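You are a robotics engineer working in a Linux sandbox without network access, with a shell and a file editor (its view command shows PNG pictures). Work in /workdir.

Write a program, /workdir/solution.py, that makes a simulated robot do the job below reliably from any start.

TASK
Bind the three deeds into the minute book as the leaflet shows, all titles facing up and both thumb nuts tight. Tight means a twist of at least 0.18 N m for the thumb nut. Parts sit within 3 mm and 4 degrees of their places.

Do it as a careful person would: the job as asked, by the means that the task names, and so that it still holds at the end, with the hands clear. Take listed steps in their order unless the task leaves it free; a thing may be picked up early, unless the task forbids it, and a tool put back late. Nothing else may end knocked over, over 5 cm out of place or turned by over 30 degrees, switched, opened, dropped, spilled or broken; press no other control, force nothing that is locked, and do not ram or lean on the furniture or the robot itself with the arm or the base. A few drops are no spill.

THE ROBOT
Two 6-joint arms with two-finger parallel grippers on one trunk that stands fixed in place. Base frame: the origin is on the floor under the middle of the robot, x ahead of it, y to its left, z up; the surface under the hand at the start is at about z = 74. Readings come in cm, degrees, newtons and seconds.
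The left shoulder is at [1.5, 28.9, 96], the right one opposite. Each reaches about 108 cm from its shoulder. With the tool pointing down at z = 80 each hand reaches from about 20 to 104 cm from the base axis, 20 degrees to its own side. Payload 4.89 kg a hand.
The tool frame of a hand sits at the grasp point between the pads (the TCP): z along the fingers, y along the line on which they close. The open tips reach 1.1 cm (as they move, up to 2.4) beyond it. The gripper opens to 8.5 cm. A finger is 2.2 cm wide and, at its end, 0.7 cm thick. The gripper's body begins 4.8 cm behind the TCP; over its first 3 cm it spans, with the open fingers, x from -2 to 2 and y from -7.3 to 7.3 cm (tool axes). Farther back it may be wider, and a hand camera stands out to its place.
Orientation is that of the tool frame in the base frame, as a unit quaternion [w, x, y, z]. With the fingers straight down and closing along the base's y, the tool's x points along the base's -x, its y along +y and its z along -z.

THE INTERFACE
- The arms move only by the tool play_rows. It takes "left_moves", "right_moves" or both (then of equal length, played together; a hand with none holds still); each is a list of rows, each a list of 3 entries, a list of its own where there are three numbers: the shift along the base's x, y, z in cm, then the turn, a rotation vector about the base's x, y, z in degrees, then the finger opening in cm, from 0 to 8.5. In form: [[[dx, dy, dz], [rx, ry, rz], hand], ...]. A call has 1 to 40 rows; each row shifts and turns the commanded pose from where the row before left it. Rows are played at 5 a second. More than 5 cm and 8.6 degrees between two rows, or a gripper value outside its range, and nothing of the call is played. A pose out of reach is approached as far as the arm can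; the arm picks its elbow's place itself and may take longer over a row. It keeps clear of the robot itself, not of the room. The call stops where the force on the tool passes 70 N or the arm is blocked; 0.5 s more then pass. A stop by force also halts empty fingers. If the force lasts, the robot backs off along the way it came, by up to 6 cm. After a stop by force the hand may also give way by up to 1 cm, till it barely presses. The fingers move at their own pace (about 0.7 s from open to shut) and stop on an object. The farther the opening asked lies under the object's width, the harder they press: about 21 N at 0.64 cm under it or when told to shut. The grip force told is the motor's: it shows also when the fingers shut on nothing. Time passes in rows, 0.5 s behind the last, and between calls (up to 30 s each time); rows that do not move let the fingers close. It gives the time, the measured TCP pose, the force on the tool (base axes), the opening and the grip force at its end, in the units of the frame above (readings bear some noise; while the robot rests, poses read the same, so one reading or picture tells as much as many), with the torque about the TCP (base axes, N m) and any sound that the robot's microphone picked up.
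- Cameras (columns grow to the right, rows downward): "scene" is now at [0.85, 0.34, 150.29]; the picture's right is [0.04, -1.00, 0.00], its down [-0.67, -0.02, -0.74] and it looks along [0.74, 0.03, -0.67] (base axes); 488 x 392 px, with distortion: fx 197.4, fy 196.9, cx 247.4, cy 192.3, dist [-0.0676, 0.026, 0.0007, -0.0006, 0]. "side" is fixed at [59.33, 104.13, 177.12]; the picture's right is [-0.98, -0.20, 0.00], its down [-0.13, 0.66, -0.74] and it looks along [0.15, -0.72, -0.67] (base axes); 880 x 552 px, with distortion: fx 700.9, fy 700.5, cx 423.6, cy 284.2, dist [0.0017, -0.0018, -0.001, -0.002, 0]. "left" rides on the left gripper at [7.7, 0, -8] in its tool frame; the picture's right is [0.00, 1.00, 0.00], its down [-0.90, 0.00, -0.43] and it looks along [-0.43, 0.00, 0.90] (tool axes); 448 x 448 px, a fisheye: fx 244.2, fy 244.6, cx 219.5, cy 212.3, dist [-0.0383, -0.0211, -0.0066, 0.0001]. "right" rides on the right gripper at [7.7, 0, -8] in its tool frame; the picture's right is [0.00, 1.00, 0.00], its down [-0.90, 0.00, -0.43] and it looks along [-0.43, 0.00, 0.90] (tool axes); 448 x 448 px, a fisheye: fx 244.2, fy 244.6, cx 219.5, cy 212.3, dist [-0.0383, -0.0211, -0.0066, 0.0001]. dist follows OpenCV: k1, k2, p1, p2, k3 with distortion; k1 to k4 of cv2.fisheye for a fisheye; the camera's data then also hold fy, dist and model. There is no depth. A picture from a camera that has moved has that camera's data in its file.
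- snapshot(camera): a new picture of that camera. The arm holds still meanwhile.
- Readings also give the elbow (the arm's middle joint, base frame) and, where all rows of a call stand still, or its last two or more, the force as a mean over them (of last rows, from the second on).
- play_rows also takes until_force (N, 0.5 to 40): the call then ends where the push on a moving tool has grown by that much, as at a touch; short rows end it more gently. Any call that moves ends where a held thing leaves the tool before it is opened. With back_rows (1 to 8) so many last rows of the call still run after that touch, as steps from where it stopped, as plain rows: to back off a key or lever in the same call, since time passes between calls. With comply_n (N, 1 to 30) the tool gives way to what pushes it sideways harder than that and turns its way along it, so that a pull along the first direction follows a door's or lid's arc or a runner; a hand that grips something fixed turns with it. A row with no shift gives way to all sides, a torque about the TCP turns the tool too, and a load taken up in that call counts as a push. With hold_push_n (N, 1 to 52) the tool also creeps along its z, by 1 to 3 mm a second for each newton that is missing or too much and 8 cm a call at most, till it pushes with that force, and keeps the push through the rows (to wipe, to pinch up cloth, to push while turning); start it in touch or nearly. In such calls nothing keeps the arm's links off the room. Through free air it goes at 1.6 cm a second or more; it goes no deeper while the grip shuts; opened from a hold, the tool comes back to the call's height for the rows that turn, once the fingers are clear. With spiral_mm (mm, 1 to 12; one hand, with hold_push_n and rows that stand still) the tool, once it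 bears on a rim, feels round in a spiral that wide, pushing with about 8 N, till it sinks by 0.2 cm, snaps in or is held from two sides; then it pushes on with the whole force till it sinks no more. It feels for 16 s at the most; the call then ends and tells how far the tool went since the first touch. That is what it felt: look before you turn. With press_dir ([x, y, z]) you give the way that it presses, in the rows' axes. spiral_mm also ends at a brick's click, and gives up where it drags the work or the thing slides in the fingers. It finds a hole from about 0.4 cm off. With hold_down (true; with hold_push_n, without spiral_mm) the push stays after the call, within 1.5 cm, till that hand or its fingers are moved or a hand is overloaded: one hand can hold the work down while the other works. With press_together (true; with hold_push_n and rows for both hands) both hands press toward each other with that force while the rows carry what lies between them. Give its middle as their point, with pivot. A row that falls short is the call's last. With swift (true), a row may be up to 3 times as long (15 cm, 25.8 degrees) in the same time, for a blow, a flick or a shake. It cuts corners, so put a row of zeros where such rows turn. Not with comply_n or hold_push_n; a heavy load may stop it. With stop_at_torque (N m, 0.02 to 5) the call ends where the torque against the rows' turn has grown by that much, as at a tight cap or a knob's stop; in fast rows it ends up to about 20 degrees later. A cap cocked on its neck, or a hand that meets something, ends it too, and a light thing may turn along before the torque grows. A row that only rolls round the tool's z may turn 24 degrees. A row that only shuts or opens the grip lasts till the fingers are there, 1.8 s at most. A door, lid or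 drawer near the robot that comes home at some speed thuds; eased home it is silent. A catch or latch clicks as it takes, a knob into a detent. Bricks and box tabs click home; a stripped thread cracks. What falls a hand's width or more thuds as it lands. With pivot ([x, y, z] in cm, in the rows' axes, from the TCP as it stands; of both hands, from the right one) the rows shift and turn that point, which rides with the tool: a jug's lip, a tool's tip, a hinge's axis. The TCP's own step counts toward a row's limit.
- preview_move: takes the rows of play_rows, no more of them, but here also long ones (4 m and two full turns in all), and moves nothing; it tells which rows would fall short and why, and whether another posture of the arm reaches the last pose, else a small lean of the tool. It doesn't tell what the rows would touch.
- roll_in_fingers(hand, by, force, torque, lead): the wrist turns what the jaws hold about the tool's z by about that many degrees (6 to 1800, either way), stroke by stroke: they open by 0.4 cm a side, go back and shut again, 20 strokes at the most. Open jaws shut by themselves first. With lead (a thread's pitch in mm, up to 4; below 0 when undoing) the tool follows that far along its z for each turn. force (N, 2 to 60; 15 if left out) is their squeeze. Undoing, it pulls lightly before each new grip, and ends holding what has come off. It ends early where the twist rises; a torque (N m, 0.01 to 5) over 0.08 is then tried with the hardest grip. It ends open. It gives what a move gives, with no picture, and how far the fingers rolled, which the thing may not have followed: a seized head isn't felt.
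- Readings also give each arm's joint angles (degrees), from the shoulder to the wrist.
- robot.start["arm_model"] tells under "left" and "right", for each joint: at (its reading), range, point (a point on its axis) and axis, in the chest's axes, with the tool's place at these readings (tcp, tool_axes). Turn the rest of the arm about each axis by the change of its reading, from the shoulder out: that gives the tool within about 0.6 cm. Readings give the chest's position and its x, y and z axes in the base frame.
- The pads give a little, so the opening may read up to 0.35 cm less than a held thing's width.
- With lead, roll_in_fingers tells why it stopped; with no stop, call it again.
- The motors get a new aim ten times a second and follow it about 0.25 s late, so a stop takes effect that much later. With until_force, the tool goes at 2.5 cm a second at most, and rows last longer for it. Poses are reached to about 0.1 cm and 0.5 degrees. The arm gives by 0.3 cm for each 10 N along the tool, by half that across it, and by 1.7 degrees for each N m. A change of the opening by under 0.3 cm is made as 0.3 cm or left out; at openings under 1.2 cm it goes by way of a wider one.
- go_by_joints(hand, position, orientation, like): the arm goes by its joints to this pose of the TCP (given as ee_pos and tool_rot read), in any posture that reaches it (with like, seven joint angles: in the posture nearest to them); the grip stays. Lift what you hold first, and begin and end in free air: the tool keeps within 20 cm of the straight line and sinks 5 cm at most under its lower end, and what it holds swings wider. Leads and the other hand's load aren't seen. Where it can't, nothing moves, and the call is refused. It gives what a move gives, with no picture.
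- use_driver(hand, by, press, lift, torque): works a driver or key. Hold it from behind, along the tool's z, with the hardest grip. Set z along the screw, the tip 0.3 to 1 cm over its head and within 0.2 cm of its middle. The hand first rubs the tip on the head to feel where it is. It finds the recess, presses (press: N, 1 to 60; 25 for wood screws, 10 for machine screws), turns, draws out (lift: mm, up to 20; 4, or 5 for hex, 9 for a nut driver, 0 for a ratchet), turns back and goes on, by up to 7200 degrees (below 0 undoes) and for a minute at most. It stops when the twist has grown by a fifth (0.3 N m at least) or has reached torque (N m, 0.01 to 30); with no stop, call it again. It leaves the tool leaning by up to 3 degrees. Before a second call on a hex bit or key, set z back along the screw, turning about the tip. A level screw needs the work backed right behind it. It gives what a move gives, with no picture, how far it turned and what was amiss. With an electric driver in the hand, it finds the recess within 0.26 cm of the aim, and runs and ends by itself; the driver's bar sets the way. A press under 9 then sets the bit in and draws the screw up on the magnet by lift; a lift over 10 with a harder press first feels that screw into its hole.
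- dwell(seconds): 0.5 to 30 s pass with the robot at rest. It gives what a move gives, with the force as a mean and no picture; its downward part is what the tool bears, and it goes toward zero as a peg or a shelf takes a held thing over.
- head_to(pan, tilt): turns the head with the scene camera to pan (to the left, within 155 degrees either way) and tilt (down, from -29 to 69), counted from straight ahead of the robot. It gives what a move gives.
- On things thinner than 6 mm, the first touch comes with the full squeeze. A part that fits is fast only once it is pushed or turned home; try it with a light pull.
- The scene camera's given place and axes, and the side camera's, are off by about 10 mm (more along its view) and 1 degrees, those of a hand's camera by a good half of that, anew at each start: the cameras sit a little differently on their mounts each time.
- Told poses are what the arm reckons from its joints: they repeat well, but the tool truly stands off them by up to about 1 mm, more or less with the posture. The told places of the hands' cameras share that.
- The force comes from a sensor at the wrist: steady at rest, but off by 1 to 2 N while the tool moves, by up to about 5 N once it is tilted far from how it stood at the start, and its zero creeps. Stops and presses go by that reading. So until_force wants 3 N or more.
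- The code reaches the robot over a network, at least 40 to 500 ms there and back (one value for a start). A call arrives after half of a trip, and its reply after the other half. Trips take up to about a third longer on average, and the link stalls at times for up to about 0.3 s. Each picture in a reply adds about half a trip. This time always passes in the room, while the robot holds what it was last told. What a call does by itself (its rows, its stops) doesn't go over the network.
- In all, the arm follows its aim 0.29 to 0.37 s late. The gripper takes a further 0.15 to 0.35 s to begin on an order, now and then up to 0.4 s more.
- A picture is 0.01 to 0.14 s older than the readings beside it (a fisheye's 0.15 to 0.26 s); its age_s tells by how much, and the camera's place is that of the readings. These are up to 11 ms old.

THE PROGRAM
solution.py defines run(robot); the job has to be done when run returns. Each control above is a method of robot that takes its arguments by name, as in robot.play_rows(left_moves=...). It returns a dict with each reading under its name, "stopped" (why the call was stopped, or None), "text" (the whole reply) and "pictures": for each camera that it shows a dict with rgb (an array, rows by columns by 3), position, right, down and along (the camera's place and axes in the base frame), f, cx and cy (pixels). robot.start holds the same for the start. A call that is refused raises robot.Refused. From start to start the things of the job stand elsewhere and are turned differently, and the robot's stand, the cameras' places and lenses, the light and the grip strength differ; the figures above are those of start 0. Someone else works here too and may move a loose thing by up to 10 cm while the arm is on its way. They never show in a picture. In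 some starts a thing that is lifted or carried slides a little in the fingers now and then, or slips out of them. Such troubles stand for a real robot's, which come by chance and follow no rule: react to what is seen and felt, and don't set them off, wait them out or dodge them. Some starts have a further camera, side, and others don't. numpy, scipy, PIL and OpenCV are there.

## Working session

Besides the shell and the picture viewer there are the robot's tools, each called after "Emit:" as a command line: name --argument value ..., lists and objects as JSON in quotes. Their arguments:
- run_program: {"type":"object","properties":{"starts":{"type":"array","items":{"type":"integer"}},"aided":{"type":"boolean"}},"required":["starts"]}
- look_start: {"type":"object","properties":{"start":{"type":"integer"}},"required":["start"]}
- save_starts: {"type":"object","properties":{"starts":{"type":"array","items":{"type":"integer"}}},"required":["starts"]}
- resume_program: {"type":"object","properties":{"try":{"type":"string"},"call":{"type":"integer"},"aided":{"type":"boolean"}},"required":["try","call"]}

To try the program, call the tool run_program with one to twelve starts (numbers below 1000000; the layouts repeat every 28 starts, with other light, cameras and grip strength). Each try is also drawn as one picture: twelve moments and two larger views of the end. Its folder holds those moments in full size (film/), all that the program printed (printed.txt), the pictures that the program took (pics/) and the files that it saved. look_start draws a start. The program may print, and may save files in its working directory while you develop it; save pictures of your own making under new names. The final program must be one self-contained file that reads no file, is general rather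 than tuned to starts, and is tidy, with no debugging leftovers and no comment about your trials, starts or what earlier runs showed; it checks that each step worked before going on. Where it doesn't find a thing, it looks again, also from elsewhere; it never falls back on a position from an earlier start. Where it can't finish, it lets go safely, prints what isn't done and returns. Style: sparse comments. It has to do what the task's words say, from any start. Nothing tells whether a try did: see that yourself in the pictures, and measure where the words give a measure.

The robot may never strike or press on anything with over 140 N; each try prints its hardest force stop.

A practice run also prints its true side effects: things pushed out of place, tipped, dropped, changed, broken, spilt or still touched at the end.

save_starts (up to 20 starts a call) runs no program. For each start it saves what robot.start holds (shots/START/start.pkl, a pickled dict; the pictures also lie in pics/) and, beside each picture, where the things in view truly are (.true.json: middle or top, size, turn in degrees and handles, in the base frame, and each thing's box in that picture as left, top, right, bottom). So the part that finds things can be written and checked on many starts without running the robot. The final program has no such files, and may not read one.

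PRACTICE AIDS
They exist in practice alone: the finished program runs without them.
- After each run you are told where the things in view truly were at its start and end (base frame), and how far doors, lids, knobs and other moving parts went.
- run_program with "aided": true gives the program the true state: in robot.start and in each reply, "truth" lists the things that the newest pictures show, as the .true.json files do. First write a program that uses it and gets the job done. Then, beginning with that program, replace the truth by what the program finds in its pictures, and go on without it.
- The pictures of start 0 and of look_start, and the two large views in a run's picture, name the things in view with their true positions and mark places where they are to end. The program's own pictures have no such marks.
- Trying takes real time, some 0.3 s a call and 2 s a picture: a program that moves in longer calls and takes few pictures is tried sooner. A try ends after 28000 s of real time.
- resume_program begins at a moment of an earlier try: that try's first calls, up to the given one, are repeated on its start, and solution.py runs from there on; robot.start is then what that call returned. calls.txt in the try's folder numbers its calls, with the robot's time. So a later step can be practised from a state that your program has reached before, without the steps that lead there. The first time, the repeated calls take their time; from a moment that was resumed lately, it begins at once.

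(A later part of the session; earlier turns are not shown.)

```bash
cd /workdir && ls -la . src dev && wc -l src/* && cat src/a_base.py src/b_arm.py
```

```text
.:
total 56
drwxr-xr-x  9 agent agent  4096 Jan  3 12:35 .
drwxr-xr-x 22 root  root   4096 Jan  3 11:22 ..
drwxr-xr-x  2 agent agent  4096 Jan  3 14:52 dev
drwxr-xr-x  2 agent agent  4096 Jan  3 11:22 pics
drwxr-xr-x 35 agent agent  4096 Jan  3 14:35 runs
drwxr-xr-x 55 agent agent  4096 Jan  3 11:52 shots
-rw-r--r--  1 agent agent 18700 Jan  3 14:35 solution.py
drwxr-xr-x  2 agent agent  4096 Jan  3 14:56 src
drwxr-xr-x  3 agent agent  4096 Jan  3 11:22 start0
drwxr-xr-x  2 agent agent  4096 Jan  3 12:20 w

dev:
total 192
drwxr-xr-x 2 agent agent 4096 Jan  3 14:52 .
drwxr-xr-x 9 agent agent 4096 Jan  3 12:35 ..
-rw-r--r-- 1 agent agent 1592 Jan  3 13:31 dbg.py
-rw-r--r-- 1 agent agent 1355 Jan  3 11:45 e1.py
-rw-r--r-- 1 agent agent 1941 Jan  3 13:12 e10.py
-rw-r--r-- 1 agent agent 2740 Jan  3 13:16 e11.py
-rw-r--r-- 1 agent agent 1161 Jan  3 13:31 e12.py
-rw-r--r-- 1 agent agent  813 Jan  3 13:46 e13.py
-rw-r--r-- 1 agent agent 1261 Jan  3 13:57 e14.py
-rw-r--r-- 1 agent agent 1204 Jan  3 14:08 e15.py
-rw-r--r-- 1 agent agent 1765 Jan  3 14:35 e16.py
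-rw-r--r-- 1 agent agent 1757 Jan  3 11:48 e2.py
-rw-r--r-- 1 agent agent 1501 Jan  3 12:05 e3.py
-rw-r--r-- 1 agent agent 1157 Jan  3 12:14 e4.py
-rw-r--r-- 1 agent agent  722 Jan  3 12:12 e5.py
-rw-r--r-- 1 agent agent 1032 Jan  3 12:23 e6.py
-rw-r--r-- 1 agent agent  931 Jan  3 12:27 e7.py
-rw-r--r-- 1 agent agent 4866 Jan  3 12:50 e8.py
-rw-r--r-- 1 agent agent  821 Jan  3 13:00 e9.py
-rw-r--r-- 1 agent agent  752 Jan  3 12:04 ik0.py
-rw-r--r-- 1 agent agent 1899 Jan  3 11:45 kin.py
-rw-r--r-- 1 agent agent  531 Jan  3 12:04 lay.py
-rw-r--r-- 1 agent agent 2606 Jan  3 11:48 lib0.py
-rw-r--r-- 1 agent agent 2542 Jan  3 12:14 lib1.py
-rw-r--r-- 1 agent agent  904 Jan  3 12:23 lib2.py
-rw-r--r-- 1 agent agent 3152 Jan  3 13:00 lib3.py
-rw-r--r-- 1 agent agent  362 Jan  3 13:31 lib4.py
-rw-r--r-- 1 agent agent 1175 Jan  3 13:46 lib5.py
-rw-r--r-- 1 agent agent  816 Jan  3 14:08 lib6.py
-rw-r--r-- 1 agent agent  817 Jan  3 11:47 mont.py
-rw-r--r-- 1 agent agent  725 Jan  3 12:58 rect.py
-rw-r--r-- 1 agent agent 1296 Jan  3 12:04 t1.py
-rw-r--r-- 1 agent agent 1832 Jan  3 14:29 t10.py
-rw-r--r-- 1 agent agent 1396 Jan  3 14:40 t11.py
-rw-r--r-- 1 agent agent 1101 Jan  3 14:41 t12.py
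-rw-r--r-- 1 agent agent 1510 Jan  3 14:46 t13.py
-rw-r--r-- 1 agent agent  888 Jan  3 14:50 t14.py
-rw-r--r-- 1 agent agent 1188 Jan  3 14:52 t15.py
-rw-r--r-- 1 agent agent  945 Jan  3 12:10 t2.py
-rw-r--r-- 1 agent agent  265 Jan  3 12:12 t3.py
-rw-r--r-- 1 agent agent 1247 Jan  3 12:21 t4.py
-rw-r--r-- 1 agent agent  493 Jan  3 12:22 t5.py
-rw-r--r-- 1 agent agent  432 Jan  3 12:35 t6.py
-rw-r--r-- 1 agent agent  815 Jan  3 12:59 t7.py
-rw-r--r-- 1 agent agent  601 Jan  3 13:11 t8.py
-rw-r--r-- 1 agent agent  650 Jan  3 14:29 t9.py
-rw-r--r-- 1 agent agent 3913 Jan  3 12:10 vis0.py

src:
total 68
drwxr-xr-x 2 agent agent  4096 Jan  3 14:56 .
drwxr-xr-x 9 agent agent  4096 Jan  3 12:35 ..
-rw-r--r-- 1 agent agent  2068 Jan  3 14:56 a_base.py
-rw-r--r-- 1 agent agent  8051 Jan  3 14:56 b_arm.py
-rw-r--r-- 1 agent agent  4323 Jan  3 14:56 c_view.py
-rw-r--r-- 1 agent agent  1798 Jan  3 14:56 d_marks.py
-rw-r--r-- 1 agent agent  5491 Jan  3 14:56 e_find.py
-rw-r--r-- 1 agent agent  2774 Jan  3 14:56 f_grasp.py
-rw-r--r-- 1 agent agent 21142 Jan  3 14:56 g_job.py
   65 src/a_base.py
  176 src/b_arm.py
   88 src/c_view.py
   39 src/d_marks.py
  108 src/e_find.py
   58 src/f_grasp.py
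  429 src/g_job.py
  963 total
"""Binds the three deeds into the minute book. Lengths in cm, angles in degrees, base frame."""
from collections import namedtuple

import cv2
import numpy as np
from scipy.ndimage import gaussian_filter1d, map_coordinates
from scipy.optimize import least_squares
from scipy.spatial.transform import Rotation

TABLE, BOARD, COVER, BAR_TOP, POST_TOP, CARRY = 74.0, 79.4, 81.6, 82.6, 83.4, 87.0
UP = np.array([0, 0, 1.0])
DOWN = np.diag([-1.0, 1, -1])
EYE = np.array([7.7, 0, -8])
EYE_AXES = np.array([[0, -.9026, -.4305], [1, 0, 0], [0, -.4305, .9026]])

# top and holes are heights in the rack; rim leads from the colour's border to the middle of the top edge.
Plate = namedtuple('Plate', 'name length thick top holes rim hue spread depth')
PLATES = [Plate('yellow deed', 29.7, .6, 96, 76.2, .3, -80, 9, .25),
          Plate('green deed', 29.7, .6, 96, 76.2, .3, -134, 15, .14),
          Plate('blue deed', 29.7, .6, 96, 76.2, .3, 127, 25, .06),
          Plate('red cover', 30.7, .4, 97, 76.7, -.2, 0, 14, .22)]
Part = namedtuple('Part', 'name length width height low')
BAR, NUT = Part('clamp bar', 16, 2, 1, .2), Part('thumb nut', 2.5, 2.5, 1.6, .35)
Found = namedtuple('Found', 'point yaw score')


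class Trouble(Exception):
    pass


def rot(x=0, y=0, z=0):
    return Rotation.from_rotvec([x, y, z], degrees=True).as_matrix()


def turn_of(R):
    return Rotation.from_matrix(R).as_rotvec(degrees=True)


def heading(v):
    return np.degrees(np.arctan2(v[1], v[0]))


def toward(azimuth):
    return rot(z=azimuth)[:, 0]


def at(point, z):
    return np.array([point[0], point[1], z], float)


def leaning(azimuth, tilt, roll=0):
    """Tool axes with the fingers tilted from straight down toward the azimuth."""
    return rot(z=azimuth) @ rot(y=-tilt) @ rot(z=roll) @ DOWN


def norm(v):
    return np.linalg.norm(v, axis=-1)


def spiral(pitch, radius):
    """Level offsets, about a pitch apart, outward from zero."""
    radii = pitch * np.sqrt(np.arange(np.pi * (radius / pitch) ** 2) / np.pi)
    return [r * toward(360 * r / pitch) for r in radii]


class Arm:
    """An arm with its commanded pose (P, T), its finger opening and its camera."""

    def __init__(self, robot, name):
        self.robot, self.name = robot, name
        self.side = 1 if name == 'right' else -1
        self.base = np.array([6, -42 * self.side, 96])
        self.reply, self.gap, self.crossed = robot.start, 8.5, False
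        self.mount, self.cast = np.zeros(6), np.zeros(2)
        self.P, self.T = self.measured()

    def read(self, key):
        return np.array(self.reply[f'{self.name}_{key}'])

    def measured(self):
        return self.read('ee_pos'), Rotation.from_quat(np.roll(self.read('tool_rot'), -1)).as_matrix()

    def solve(self, P, T, flip=1):
        """Joint angles, reach to spare and height of the forearm's end; flip picks the wrist's posture."""
        mirror = np.array([1, self.side, 1])
        x, z = T[:, 0] * mirror, T[:, 2] * mirror
        wrist = (P - self.base) * mirror - 24.2 * z
        pan = np.arctan2(wrist[1], wrist[0]) - np.arcsin(min(1, 13.4 / norm(wrist[:2])))
        ahead, aside = np.array([np.cos(pan), np.sin(pan), 0]), np.array([-np.sin(pan), np.cos(pan), 0])
        pitch = np.arctan2(flip * z @ ahead, flip * z[2]) - np.pi / 2
        link = np.sin(pitch) * ahead + np.cos(pitch) * UP
        end = wrist - 10 * link
        span = np.hypot(end @ ahead, end[2])
        elbow = np.arccos(np.clip((span ** 2 - 42.5 ** 2 - 39.2 ** 2) / (2 * 42.5 * 39.2), -1, 1))
        lift = np.arctan2(end @ ahead, end[2]) - np.arctan2(39.2 * np.sin(elbow), 42.5 + 39.2 * np.cos(elbow))
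        joints = [pan, lift, 0, elbow, (lift + elbow + np.pi / 2 - pitch + 1.3) % (2 * np.pi) - 1.3,
                  flip * np.arccos(np.clip(z @ aside, -1, 1)), np.arctan2(np.cross(x, link) @ z, -link @ x)]
        return np.degrees(joints), 81.7 - span, end[2] + 96

    def spare(self, P, T, flip=1):
        return self.solve(P, T, flip)[1]

    def bearing(self, point):
        return heading(point - self.base)

    def within_reach(self, P, T, back=None, spare=1.5):
        back = toward(self.bearing(P)) if back is None else back
        for k in np.arange(0, 50, .5):
            if self.spare(P - k * back, T) > spare:
                return P - k * back, T
        raise Trouble(f'a pose is out of the {self.name} arm\'s reach')

    def vantage(self, target, eye, azimuth):
        """A pose with the camera at eye, or as near as reach allows, and the target clear of the fingers."""
        for k in range(50):
            place = eye - k * toward(self.bearing(eye))
            ray = target - place
            T = leaning(azimuth, np.clip(heading([-ray[2], ray @ toward(azimuth)]) - 8, 0, 45))
            if self.spare(place - T @ EYE, T) > 1.5:
                break
        return place - T @ EYE, T

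    def move(self, *way, gap=None, step=4.0, turn=7.5, **options):
        """Goes straight through the poses; returns whether it got to the last one."""
        self.gap = self.gap if gap is None else gap
        (P, T), (P0, T0), rows = (self.P, self.T), (self.P, self.T), []
        for P1, T1 in way:
            spin = turn_of(T1 @ T0.T)
            n = max(1, int(np.ceil(max(norm(P1 - P0) / step, norm(spin) / turn) - 1e-6)))
            for k in np.arange(1, n + 1) / n:
                by = np.round(P0 + k * (P1 - P0) - P, 2)
                about = np.round(turn_of(rot(*k * spin) @ T0 @ T.T), 1)
                rows.append([by.tolist(), about.tolist(), self.gap])
                P, T = P + by, rot(*about) @ T
            P0, T0 = P1, T1
        for i in range(0, len(rows), 40):
            self.reply = self.robot.play_rows(**{f'{self.name}_moves': rows[i:i + 40]}, **options)
            if self.reply['stopped'] or 'out of reach' in self.reply['text']:
                self.P, self.T = self.measured()
                return False
        self.P, self.T = P, T
        return True

    def shift(self, by, **options):
        return self.move((self.P + by, self.T), **options)

    def travel(self, *way, **options):
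        """A move through free air, which has to arrive."""
        for _ in range(3):
            if self.move(*way, **options):
                P, T = self.measured()
                if norm(P - self.P) < .3 and norm(turn_of(T @ self.T.T)) < .9:
                    return
                self.P, self.T, way = P, T, way[-1:]
            else:
                break
        raise Trouble(f'the {self.name} arm did not get through')

    def sweep(self, P, T, **options):
        """Travels between poses with the fingers downward, twisting the way that the wrist's range allows."""
        def numbers(P, T):
            axis = np.cross(T[:, 2], UP)
            lean = axis / (norm(axis) + 1e-9) * heading([-T[2, 2], norm(axis)])
            twist, joints = heading(rot(*-lean) @ T[:, 1]) - 90, self.solve(P, T)[0]
            return np.r_[P, lean, twist + 360 * round((self.side * (joints[0] - joints[6]) - twist) / 360)]

        a, b = numbers(self.P, self.T), numbers(P, T)
        n = int(max(norm((b - a)[:3]) / 3.8, norm((b - a)[3:]) / 7.2)) + 1
        way = [self.within_reach(x[:3], rot(*x[3:6]) @ rot(z=x[6]) @ DOWN, spare=.5) for x in np.linspace(a, b, n + 1)[1:-1]]
        self.travel(*way, (P, T), **options)

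    def crossing(self):
        """The way by which the wrist flips over, from fingers down to fingers level."""
        way = []
        for roll in range(0, 113, 7):
            T = rot(x=self.side * roll) @ DOWN
            way.append((np.array([50, -28.6 * self.side, 102 + 44 * max(toward(roll)[0], .25)]) + 24.2 * T[:, 2], T))
        return way

    def rise(self, z):
        if self.P[2] < z - .1:
            self.travel(*(self.within_reach(at(self.P, h), self.T, spare=min(.5, self.spare(self.P, self.T) - .2))
                          for h in np.linspace(self.P[2], z, int((z - self.P[2]) / 3.5) + 2)[1:]))

    def park(self):
        home = np.array([55, -50 * self.side, 112.])
        if norm(self.P - home) < 1:
            return
        self.rise(104)
        if self.crossed:
            self.travel(*self.crossing()[max(0, int((90 - self.read('joint angles')[5]) / 7))::-1])
            self.crossed = False
        self.sweep(home, DOWN)

    def swivel(self, axis, angle, step=7, **options):
        """Turns the hand about the upright line through axis."""
        turns = [rot(z=a) for a in np.linspace(0, angle, int(abs(angle) / step) + 2)[1:]]
        return self.move(*((axis + R @ (self.P - axis), R @ self.T) for R in turns), **options)

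    def touch(self, P, force=6, step=.5):
        """Moves gently to P; returns how far short of it something stopped the hand."""
        return 0 if self.move((P, self.T), step=step, until_force=force) else norm(self.P - P)

    def give(self):
        return self.measured()[0] - self.P

    def feel_down(self, drops, blocked):
        """Lowers a part over the posts, feeling round for them wherever it is blocked."""
        for drop in drops:
            centre = self.P - drop * UP
            for offset in spiral(.14, .5):
                if not self.move((centre + offset, self.T), step=.25):
                    return False
                if not blocked():
                    break
            else:
                return False
        return True

    def settle(self, within=.07):
        """Trims the hand, free of load, onto its commanded pose."""
        goal = self.P, self.T
        for _ in range(4):
            P, T = self.measured()
            askew = norm(turn_of(T @ goal[1].T)) > .45
            if norm(P - goal[0]) < within and not askew:
                break
            self.P, self.T = P, T if askew else goal[1]
            self.move(goal)

    def grip(self, gap):
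        self.move((self.P, self.T), (self.P, self.T), gap=gap)
        return float(self.read('finger_gap'))

    def calibrate(self, mount, cast):
        self.mount, self.cast = mount, self.cast + cast

    def look(self):
        return View(self.robot.snapshot(camera=self.name)['pictures'][self.name], self.mount, self.cast)
```

```bash
cd /workdir && cat src/c_view.py src/d_marks.py src/e_find.py
```

```text
class View:
    """A picture from a hand's fisheye; mount corrects the camera's told place and axes."""

    def __init__(self, picture, mount, cast):
        self.rgb = picture['rgb'].astype(np.float32)
        level = np.log(cv2.GaussianBlur(self.rgb, (0, 0), .6) + 8)
        self.chroma = level[..., [0, 2]] - level[..., 1:2] - np.float32(cast)
        self.told = np.array(picture['position'])
        self.told_axes = Rotation.from_matrix(np.c_[picture['right'], picture['down'], picture['along']]).as_matrix()
        self.focal = np.array([picture['f'], picture['fy']])
        self.middle = np.array([picture['cx'], picture['cy']])
        self.lens = [*picture['dist'][::-1], 1]
        self.remount(mount)

    def remount(self, mount):
        self.eye, self.axes = self.told + self.told_axes @ mount[:3], self.told_axes @ rot(*mount[3:])

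    def pixels(self, points):
        c = (points - self.eye) @ self.axes
        r = norm(c[..., :2]) + 1e-9
        angle = np.minimum(np.arctan2(r, c[..., 2]), 1.25)
        return c[..., :2] * (angle * np.polyval(self.lens, angle ** 2) / r)[..., None] * self.focal + self.middle

    def flat(self, centre, R, half, res, image=None):
        """The patch of a plane round centre: rows run along R's x, columns along its y."""
        a, b = (np.arange(-round(h / res), round(h / res) + 1) * res for h in half)
        uv = self.pixels(centre + a[:, None, None] * R[:, 0] + b[:, None] * R[:, 1]).astype(np.float32)
        if image is None:
            return cv2.remap(self.rgb, uv[..., 0], uv[..., 1], cv2.INTER_CUBIC).clip(0, 255)
        return cv2.remap(image, uv[..., 0], uv[..., 1], cv2.INTER_LINEAR)


def board_outline(pose):
    """Points on the back board's edge and their outward normals; pose is x, y, z, yaw."""
    points, normals = [], []
    for s in (1, -1):
        for y in np.linspace(-14.6, 14.6, 30):
            points.append([11 * s, y, 0])
            normals.append([s, 0, 0])
        for x in np.linspace(-10.3, 10.3, 22):
            points.append([x, 15.35 * s, 0])
            normals.append([0, s, 0])
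    R = rot(z=pose[3])
    return pose[:3] + np.array(points) @ R.T, np.array(normals) @ R.T


def trace_edge(view, points, normals, reach):
    """The steepest fall from cream to brass within reach (pixels) of each outline point."""
    uv = view.pixels(points)
    along = view.pixels(points + .05 * np.cross(normals, UP)) - uv
    along /= norm(along)[:, None] + 1e-9
    out = along[:, ::-1] * [1, -1]
    out *= np.sign(((view.pixels(points + .05 * normals) - uv) * out).sum(1))[:, None]
    steps = np.arange(-reach - 2, reach + 2.01, .25)
    lines = [uv[:, None] + steps[:, None] * out[:, None] + k * along[:, None] for k in (-1.5, -.5, .5, 1.5)]
    profile = np.mean([map_coordinates(view.rgb[..., 2], line.T[::-1], order=1).T for line in lines], 0)
    fall = -4 * gaussian_filter1d(profile, 2.5, axis=1, order=1)
    i, n = fall[:, 8:-8].argmax(1) + 8, np.arange(len(uv))
    a, b, c = fall[n, i - 1], fall[n, i], fall[n, i + 1]
    offset = steps[i] + .25 * np.clip(.5 * (a - c) / (a - 2 * b + c - 1e-9), -1, 1)
    good = (b > 6) & (i > 8) & (i < len(steps) - 9) & (norm(uv - view.middle) < 205)
    return uv + offset[:, None] * out, out, good


def fit_board(views, pose, fixed=False):
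    """The board's pose and the camera's mount that fit the board's outline in all views."""
    x = np.r_[pose, np.zeros(7)]
    for reach in (6, 5, 3, 2):
        seen = []
        for view in views:
            view.remount(x[4:10])
            guess = x[:4]
            if reach == 6:
                guess = np.hstack(find_board(view, pose[:3], 5, pose[3] + np.arange(-5, 6))[:2])
            seen.append(trace_edge(view, *board_outline(guess), reach))

        def misfit(x):
            points, errors = board_outline(x[:4])[0], []
            for view, (uv, out, good) in zip(views, seen):
                view.remount(x[4:10])
                errors.append((((view.pixels(points) - uv) * out).sum(1) + x[10])[good])
            return np.r_[np.concatenate(errors), .5 * x[4:], (x[:4] - pose) * ([3, 3, 30, 3] if fixed else [0, 0, 30, 0])]

        fit = least_squares(misfit, x, loss='soft_l1' if reach > 3 else 'cauchy', f_scale=.4)
        x = fit.x
    return x[:4], x[4:10], np.sum(np.abs(fit.fun) < .6) / len(views)


FINE = .02
RADIUS = np.hypot(*np.mgrid[-35:36, -35:36]) * FINE


def mean_over(image, mask):
    return cv2.filter2D(image, -1, mask.astype(np.float32) / mask.sum())


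def best_pair(scores, centre, R, swing):
    """The two points 8 cm apart, within swing of R's y, that score best together, and the lower score."""
    rows, cols = scores[0].shape
    best = (-np.inf,)
    for across in range(-round(swing / FINE), round(swing / FINE) + 1, 4):
        apart = round(np.sqrt((8 / FINE) ** 2 - across ** 2))
        a, b = max(0, -across), rows - max(0, across)
        both = np.minimum(scores[0][a:b, :-apart], scores[1][a + across:b + across, apart:])
        i, j = np.unravel_index(both.argmax(), both.shape)
        if both[i, j] > best[0]:
            best = both[i, j], (i + a, j), (i + a + across, j + apart)
    points = []
    for score, (i, j) in zip(scores, best[1:]):
        i, j = max(i - 7, 0), max(j - 7, 0)
        near = score[i:i + 15, j:j + 15]
        di, dj = np.unravel_index(near.argmax(), near.shape)
        points.append(centre + R @ [i + di - rows // 2, j + dj - cols // 2, 0] * FINE)
    return np.array(points), best[0]


def find_holes(view, centre, R, reach):
    """A part's two holes in the plane through centre, or None."""
    patch = cv2.GaussianBlur(view.flat(centre, R, (reach + .7, reach + 4.7), FINE), (0, 0), 1.5)
    ground = cv2.medianBlur(patch.astype(np.uint8), 75).astype(np.float32)
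    odd = np.minimum(norm(np.log((patch + 10) / (ground + 10))) / .5, 1)
    score = mean_over(odd, RADIUS < .35) - mean_over(odd, (RADIUS > .38) & (RADIUS < .6))
    score = score[30:-30, 30:-30]
    points, quality = best_pair([score, score], centre, R, min(reach, 2))
    return points if quality > .25 and abs(norm(points[1] - points[0]) - 8) < .25 else None


def search(view, image, pattern, size, centre, reach, yaws, res, allowed=None):
    """The level pose near centre at which pattern scores best.

    pattern gets a function that averages the image over a box (x0, x1, y0, y1) in the pose's axes.
    """
    best = Found(centre, 0, -np.inf)
    n, pad = round(reach / res), [round(s / res) + 1 for s in size]
    grid = np.stack([*np.mgrid[-n:n + 1, -n:n + 1] * res, np.zeros((2 * n + 1,) * 2)], -1)
    for yaw in yaws:
        R = rot(z=yaw)
        total = cv2.integral(view.flat(centre, R, [(n + p) * res for p in pad], res, image), sdepth=cv2.CV_64F)

        def box(x0, x1, y0, y1):
            i, k, j, l = (round(v / res) + p for v, p in zip((x0, x1, y0, y1), np.repeat(pad, 2)))
            corner = [total[a:a + 2 * n + 1, b:b + 2 * n + 1] for a in (i, k + 1) for b in (j, l + 1)]
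            return (corner[0] - corner[1] - corner[2] + corner[3]) / ((k + 1 - i) * (l + 1 - j))

        points, score = centre + grid @ R.T, pattern(box)
        if allowed:
            score = np.where(allowed(points), score, -np.inf)
        top = np.unravel_index(score.argmax(), score.shape)
        if score[top] > best.score:
            best = Found(points[top], yaw, score[top])
    return best


def find_cast(view, book):
    """The colour that the grey table round the book has in this camera."""
    patch = view.flat(at(book, TABLE), np.eye(3), (20, 30), .5, view.chroma)
    x, y = np.abs(np.mgrid[-40:41, -60:61]) / 2
    patch = patch[(x > 16) | (y > 20)]
    return np.median(patch[np.argsort(norm(patch - [.04, -.1]))[:len(patch) // 3]], 0)


def find_board(view, centre, reach, yaws):
    """The cream back board inside its brass rim."""
    def pattern(box):
        steps = [box(9.4, 10.4, -14, 14) - box(11.1, 11.7, -14, 14), box(-10.4, -9.4, -14, 14) - box(-11.7, -11.1, -14, 14),
                 box(-10, 10, 13.8, 14.8) - box(-10, 10, 15.5, 16), box(-10, 10, -14.8, -13.8) - box(-10, 10, -16, -15.5)]
        return (np.min(steps, 0) + np.mean(steps, 0)) / 2

    return search(view, np.log(view.rgb[..., 2] + 8), pattern, (12, 16.5), at(centre, BOARD), reach, yaws, .25)


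def likeness(view, plate):
    off = (heading(view.chroma.T).T - plate.hue + 180) % 360 - 180
    return np.clip(2 - np.abs(off) / plate.spread, 0, 1) * np.clip(norm(view.chroma) / plate.depth - 1, 0, 1)


def find_plate(view, plate, centre, reach, side):
    """A plate standing near centre with its face to that side, by the near half of its top edge."""
    def pattern(box):
        def band(x0, x1, y0, y1):
            return box(x0, x1, *sorted((side * y0, side * y1)))

        face = np.minimum(band(1, 7, .1, 1.6), band(7, 14, .1, 1.6))
        beyond = np.maximum(band(0, 7, -.8, -.1), band(7, 14, -.8, -.1))
        return face - beyond + .4 * (band(.1, 2, .1, .6) - band(-2, -.1, .1, .6) - 1)

    like, end = likeness(view, plate), at(centre, plate.top) - [14, 0, 0]
    point, yaw, _ = search(view, like, pattern, (14, 1.6), end, reach, range(-36, 37, 3), .3)
    point, yaw, score = search(view, like, pattern, (14, 1.6), point, 1.5, yaw + np.arange(-3, 3.1, .5), .08)
    return Found(point + rot(z=yaw) @ [plate.length / 2, -side * plate.rim, 0], yaw, score)


def find_nut(view, centre, reach, allowed=None):
    """A brass disc lying on the surface at centre's height."""
    brass = np.clip((-view.chroma[..., 1] - .15) / .35, 0, 1)
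    point = centre + 1.05 * UP
    for res, span in ((.2, reach), (.03, .5)):
        n = round(2.4 / res)
        x, y = np.mgrid[-n:n + 1, -n:n + 1] * res
        r, patch = np.hypot(x, y), view.flat(point, np.eye(3), (span + 2.4,) * 2, res, brass)
        if res > .1:
            sector = np.arctan2(y, x) // (np.pi / 3) % 6
            around = np.sort([mean_over(patch, (r > 1.7) & (r < 2.4) & (sector == k)) for k in range(6)], 0)
            score = mean_over(patch, r < 1.1) - around[3:].mean(0)
        else:
            score = mean_over(patch, r < 1.3) - mean_over(patch, (r > 1.3) & (r < 1.8))
        score = score[n:-n, n:-n]
        m = len(score) // 2
        points = point + np.stack([*np.mgrid[-m:m + 1, -m:m + 1] * res, 0 * score], -1)
        if res > .1:
            score = np.where(allowed(points), score, -1) if allowed else score
            quality = score.max()
        point = points[np.unravel_index(score.argmax(), score.shape)]
    return Found(at(point, centre[2]), 0, quality) if quality > .45 else None


def find_bar(view, centre, reach, allowed=None):
    """A plain grey strip with two dark holes, on the surface at centre's height."""
    image = np.dstack([np.log(view.rgb.mean(2) + 25), norm(view.chroma)])

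    def pattern(box):
        holes = []
        for x in (-4, 4):
            around = [box(x - 1.6, x - .8, -.4, .4), box(x + .8, x + 1.6, -.4, .4), box(x - .3, x + .3, .6, .7) + .06, box(x - .3, x + .3, -.7, -.6) + .06]
            holes.append((np.min(around, 0) - box(x - .2, x + .2, -.2, .2))[..., 0])
        strip = np.array([box(x, x + 2, -.6, .6) for x in (-7.5, -3, -1, 1, 5.5)])
        return np.min(holes, 0) - .2 * np.ptp(strip[..., 0], axis=0) - np.maximum(strip[..., 1].max(0) - .15, 0)

    point, yaw, score = search(view, image, pattern, (7.5, 1), centre + UP, reach, range(0, 180, 3), .2, allowed)
    if score < 0:
        return None
    point, yaw, score = search(view, image, pattern, (7.5, 1), point, .5, yaw + np.arange(-3, 3.1, .5), .05)
    return Found(at(point, centre[2]), yaw, score) if score > .13 else None
```

```bash
cd /workdir && cat src/f_grasp.py; cat dev/dbg.py dev/rect.py dev/lay.py dev/mont.py
```

```text
def tip(gap):
    """How far the fingertips reach beyond the TCP."""
    return np.interp(gap, [0, 2, 3, 4, 6, 8.5], [2.4, 2.33, 2.27, 2.17, 1.85, 1.1])


def pinch(spot, T, gap):
    """The TCP's place when the pads' lowest edge or corner straddles spot."""
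    corners = np.array([[x, y, tip(gap)] for x in (-1.1, 1.1) for y in (-gap / 2, gap / 2)]) @ T.T
    low = corners[:, 2].min()
    offset = np.average(corners, 0, np.exp((low - corners[:, 2]) / .35))
    return spot - at(offset - T[:, 1] * (offset @ T[:, 1]), low)


def gripper_shape(gap):
    """Points on the outside of the gripper and its camera, in the tool frame."""
    behind = np.arange(-tip(gap), 14, .5)
    wide = np.interp(behind, [-2.3, -1, 1.7, 2.2, 7.5, 10], [*gap / 2 + np.array([.8, 1.3, 1.3, 3]), 6.8, 4.6])
    thick = np.interp(behind, [1.7, 2.2, 7, 8], [1.1, 1.9, 2.2, 5.4])
    body = [np.c_[x * thick, y * wide, -behind] for x in (-1, 0, 1) for y in (-1, 0, 1) if x or y]
    camera = [[x, y, z] for x in (6, 8, 10) for y in (-2, 0, 2) for z in (-7, -10.6)]
    return np.vstack([points[points[:, 2] < -2] if not points[0, 1] else points for points in body] + [camera])


class Block:
    """A box standing on the floor; top is the middle of its upper face."""

    def __init__(self, top, yaw, length, width):
        self.top, self.axes, self.half = top, rot(z=yaw), np.array([length, width]) / 2

    def beside(self, points):
        return (np.abs((points - self.top) @ self.axes[:, :2]) - self.half).max(-1)

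    def clearance(self, points):
        return np.maximum(self.beside(points), points[:, 2] - self.top[2]).min()


def grasps(arm, part, point, twists, blocks, leans=(0, 15, -15, 30, -30, 42, -42), rolls=(0, 5, -5, 9, -9, 13, -13)):
    """Ways to pinch a loose part as (cost, twist, lean, P, T), the best first."""
    gap, ways = part.width + 1, []
    shape = gripper_shape(gap)
    for twist in twists:
        for lean in leans:
            for roll in rolls:
                T = rot(z=twist) @ rot(y=-lean) @ rot(x=roll) @ DOWN
                P = pinch(point + part.low * UP, T, gap)
                joints, spare, _ = arm.solve(P, T)
                if min(spare, arm.spare(at(P, CARRY + 2.5), T)) < 1.2 or abs(joints[6]) > 150 or not 40 < joints[5] < 140:
                    break
                points = P + shape @ T.T
                room = min(block.clearance(points) for block in blocks)
                if room > .2 and points[:, 2].min() > point[2] + .1:
                    cost = 3 * max(0, 1.3 - room) + .01 * abs(lean) + .1 * abs(roll) + .003 * abs(joints[6]) + .1 * max(0, 5 - spare)
                    ways.append((cost, twist, lean, P, T))
                if room > 1.3:
                    break
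    return sorted(ways, key=lambda way: way[0])


import pickle as _pk, time as _time
np.set_printoptions(precision=2, suppress=True, linewidth=220)
_N=[0];TRUTH={};VERB=[True]
_move=Arm.move
def _mv(s,*way,**kw):
    ok=_move(s,*way,**kw);r=s.reply;h=s.name
    for t in r.get('truth') or []: TRUTH[t['name']]=t
    if VERB[0] or not ok:
        P,T=s.measured()
        print('t=%.0f'%r['time'],h[0],P,'dP',P-s.P,'dR',turn_of(T@s.T.T).round(1),'F',r[h+'_contact_force'],'M',r[h+'_torque'],'g',r[h+'_finger_gap'],r[h+'_grip_force'],*(['q',np.round(r[h+'_joint angles']).astype(int)] if VERB[0]==2 or not ok else []),
          '' if ok else [l for l in r['text'].split('\n') if not l.startswith(('left_','right_','time','chest','head','left joints','right joints','stops so'))],*[l for l in r['text'].split('\n') if ok and not l.startswith(('left_','right_','time','chest','head','left joints','right joints','stops so'))])
    return ok
Arm.move=_mv
def _look(s,name=''):
    r=s.robot.snapshot(camera=s.name);p=r['pictures'][s.name]
    for t in r.get('truth') or []: TRUTH[t['name']]=t
    n='v%03d%s'%(_N[0],name);_N[0]+=1
    _pk.dump({'pic':p,'mount':s.mount,'P':s.P,'T':s.T,'hand':s.name,'truth':r.get('truth')},open(n+'.pkl','wb'))
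    cv2.imwrite(n+'.png',p['rgb'][:,:,::-1]);return View(p,s.mount)
Arm.look=_look
def side(robot,name):
    r=robot.snapshot(camera='side');cv2.imwrite(name+'.png',r['pictures']['side']['rgb'][:,:,::-1])
    return r.get('truth')
def tell(robot,key,name='side'):
    for t in side(robot,name) or []:
        if key in t['name']: print('    ',t['name'],t['centre'],t['yaw'],t['tilt'],t['foot_top_z'])
import sys,glob
exec(open('/workdir/src/a_base.py').read());exec(open('/workdir/src/c_view.py').read())
import pickle
def load(f):
    d=pickle.load(open(f,'rb'));v=View(d['pic'],d['mount']);v.d=d;v.name=f.split('/')[-1][:-4];return v
def sheet(ims,cols,out,names=None):
    H=max(i.shape[0] for i in ims)+2;W=max(i.shape[1] for i in ims)+2
    M=np.zeros((-(-len(ims)//cols)*H,cols*W,3),np.uint8)
    for k,i in enumerate(ims):
        i=np.ascontiguousarray(i.clip(0,255).astype(np.uint8))
        if i.ndim==2: i=cv2.cvtColor(i,cv2.COLOR_GRAY2RGB)
        if names: cv2.putText(i,names[k],(3,12),0,.4,(255,0,255),1)
        M[k//cols*H:k//cols*H+i.shape[0],k%cols*W:k%cols*W+i.shape[1]]=i
    cv2.imwrite(out,M[:,:,::-1])
import json,glob,numpy as np
def layout(L):
    th={'nuts':[]}
    for s in (L,L+28,L+56):
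      for f in glob.glob(f'/workdir/shots/{s}/pics/*.true.json'):
        for t in json.load(open(f))['things']:
            if t['name']=='thumb nut':
                if all(np.hypot(*(np.array(t['centre'])-n)[:2])>1 for n in th['nuts']): th['nuts'].append(np.array(t['centre']))
            else: th[t['name'].split()[0]]=(np.array(t['centre']),t['yaw'])
    if 'back' not in th: th['back']=(np.array([81.3,27.0,81.2]),-88)
    return th
import sys,cv2,numpy as np
# mont.py out cols scale files...
out,cols,sc=sys.argv[1],int(sys.argv[2]),float(sys.argv[3])
ims=[]
for f in sys.argv[4:]:
    crop=None
    if ':' in f: f,c=f.split(':');crop=list(map(int,c.split(',')))
    im=cv2.imread(f)
    if im is None: print('missing',f);continue
    if crop: im=im[crop[1]:crop[3],crop[0]:crop[2]]
    im=cv2.resize(im,None,fx=sc,fy=sc,interpolation=cv2.INTER_CUBIC if sc>1 else cv2.INTER_AREA)
    p=f.split('/')
    cv2.putText(im,(p[1]+' ' if p[0]=='runs' else '')+p[-1][:-4],(3,14),0,0.45,(255,0,255),1)
    ims.append(im)
H=max(i.shape[0] for i in ims);W=max(i.shape[1] for i in ims)
rows=-(-len(ims)//cols)
M=np.zeros((rows*H,cols*W,3),np.uint8)
for k,i in enumerate(ims): M[k//cols*H:k//cols*H+i.shape[0],k%cols*W:k%cols*W+i.shape[1]]=i
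cv2.imwrite(out,M)
```

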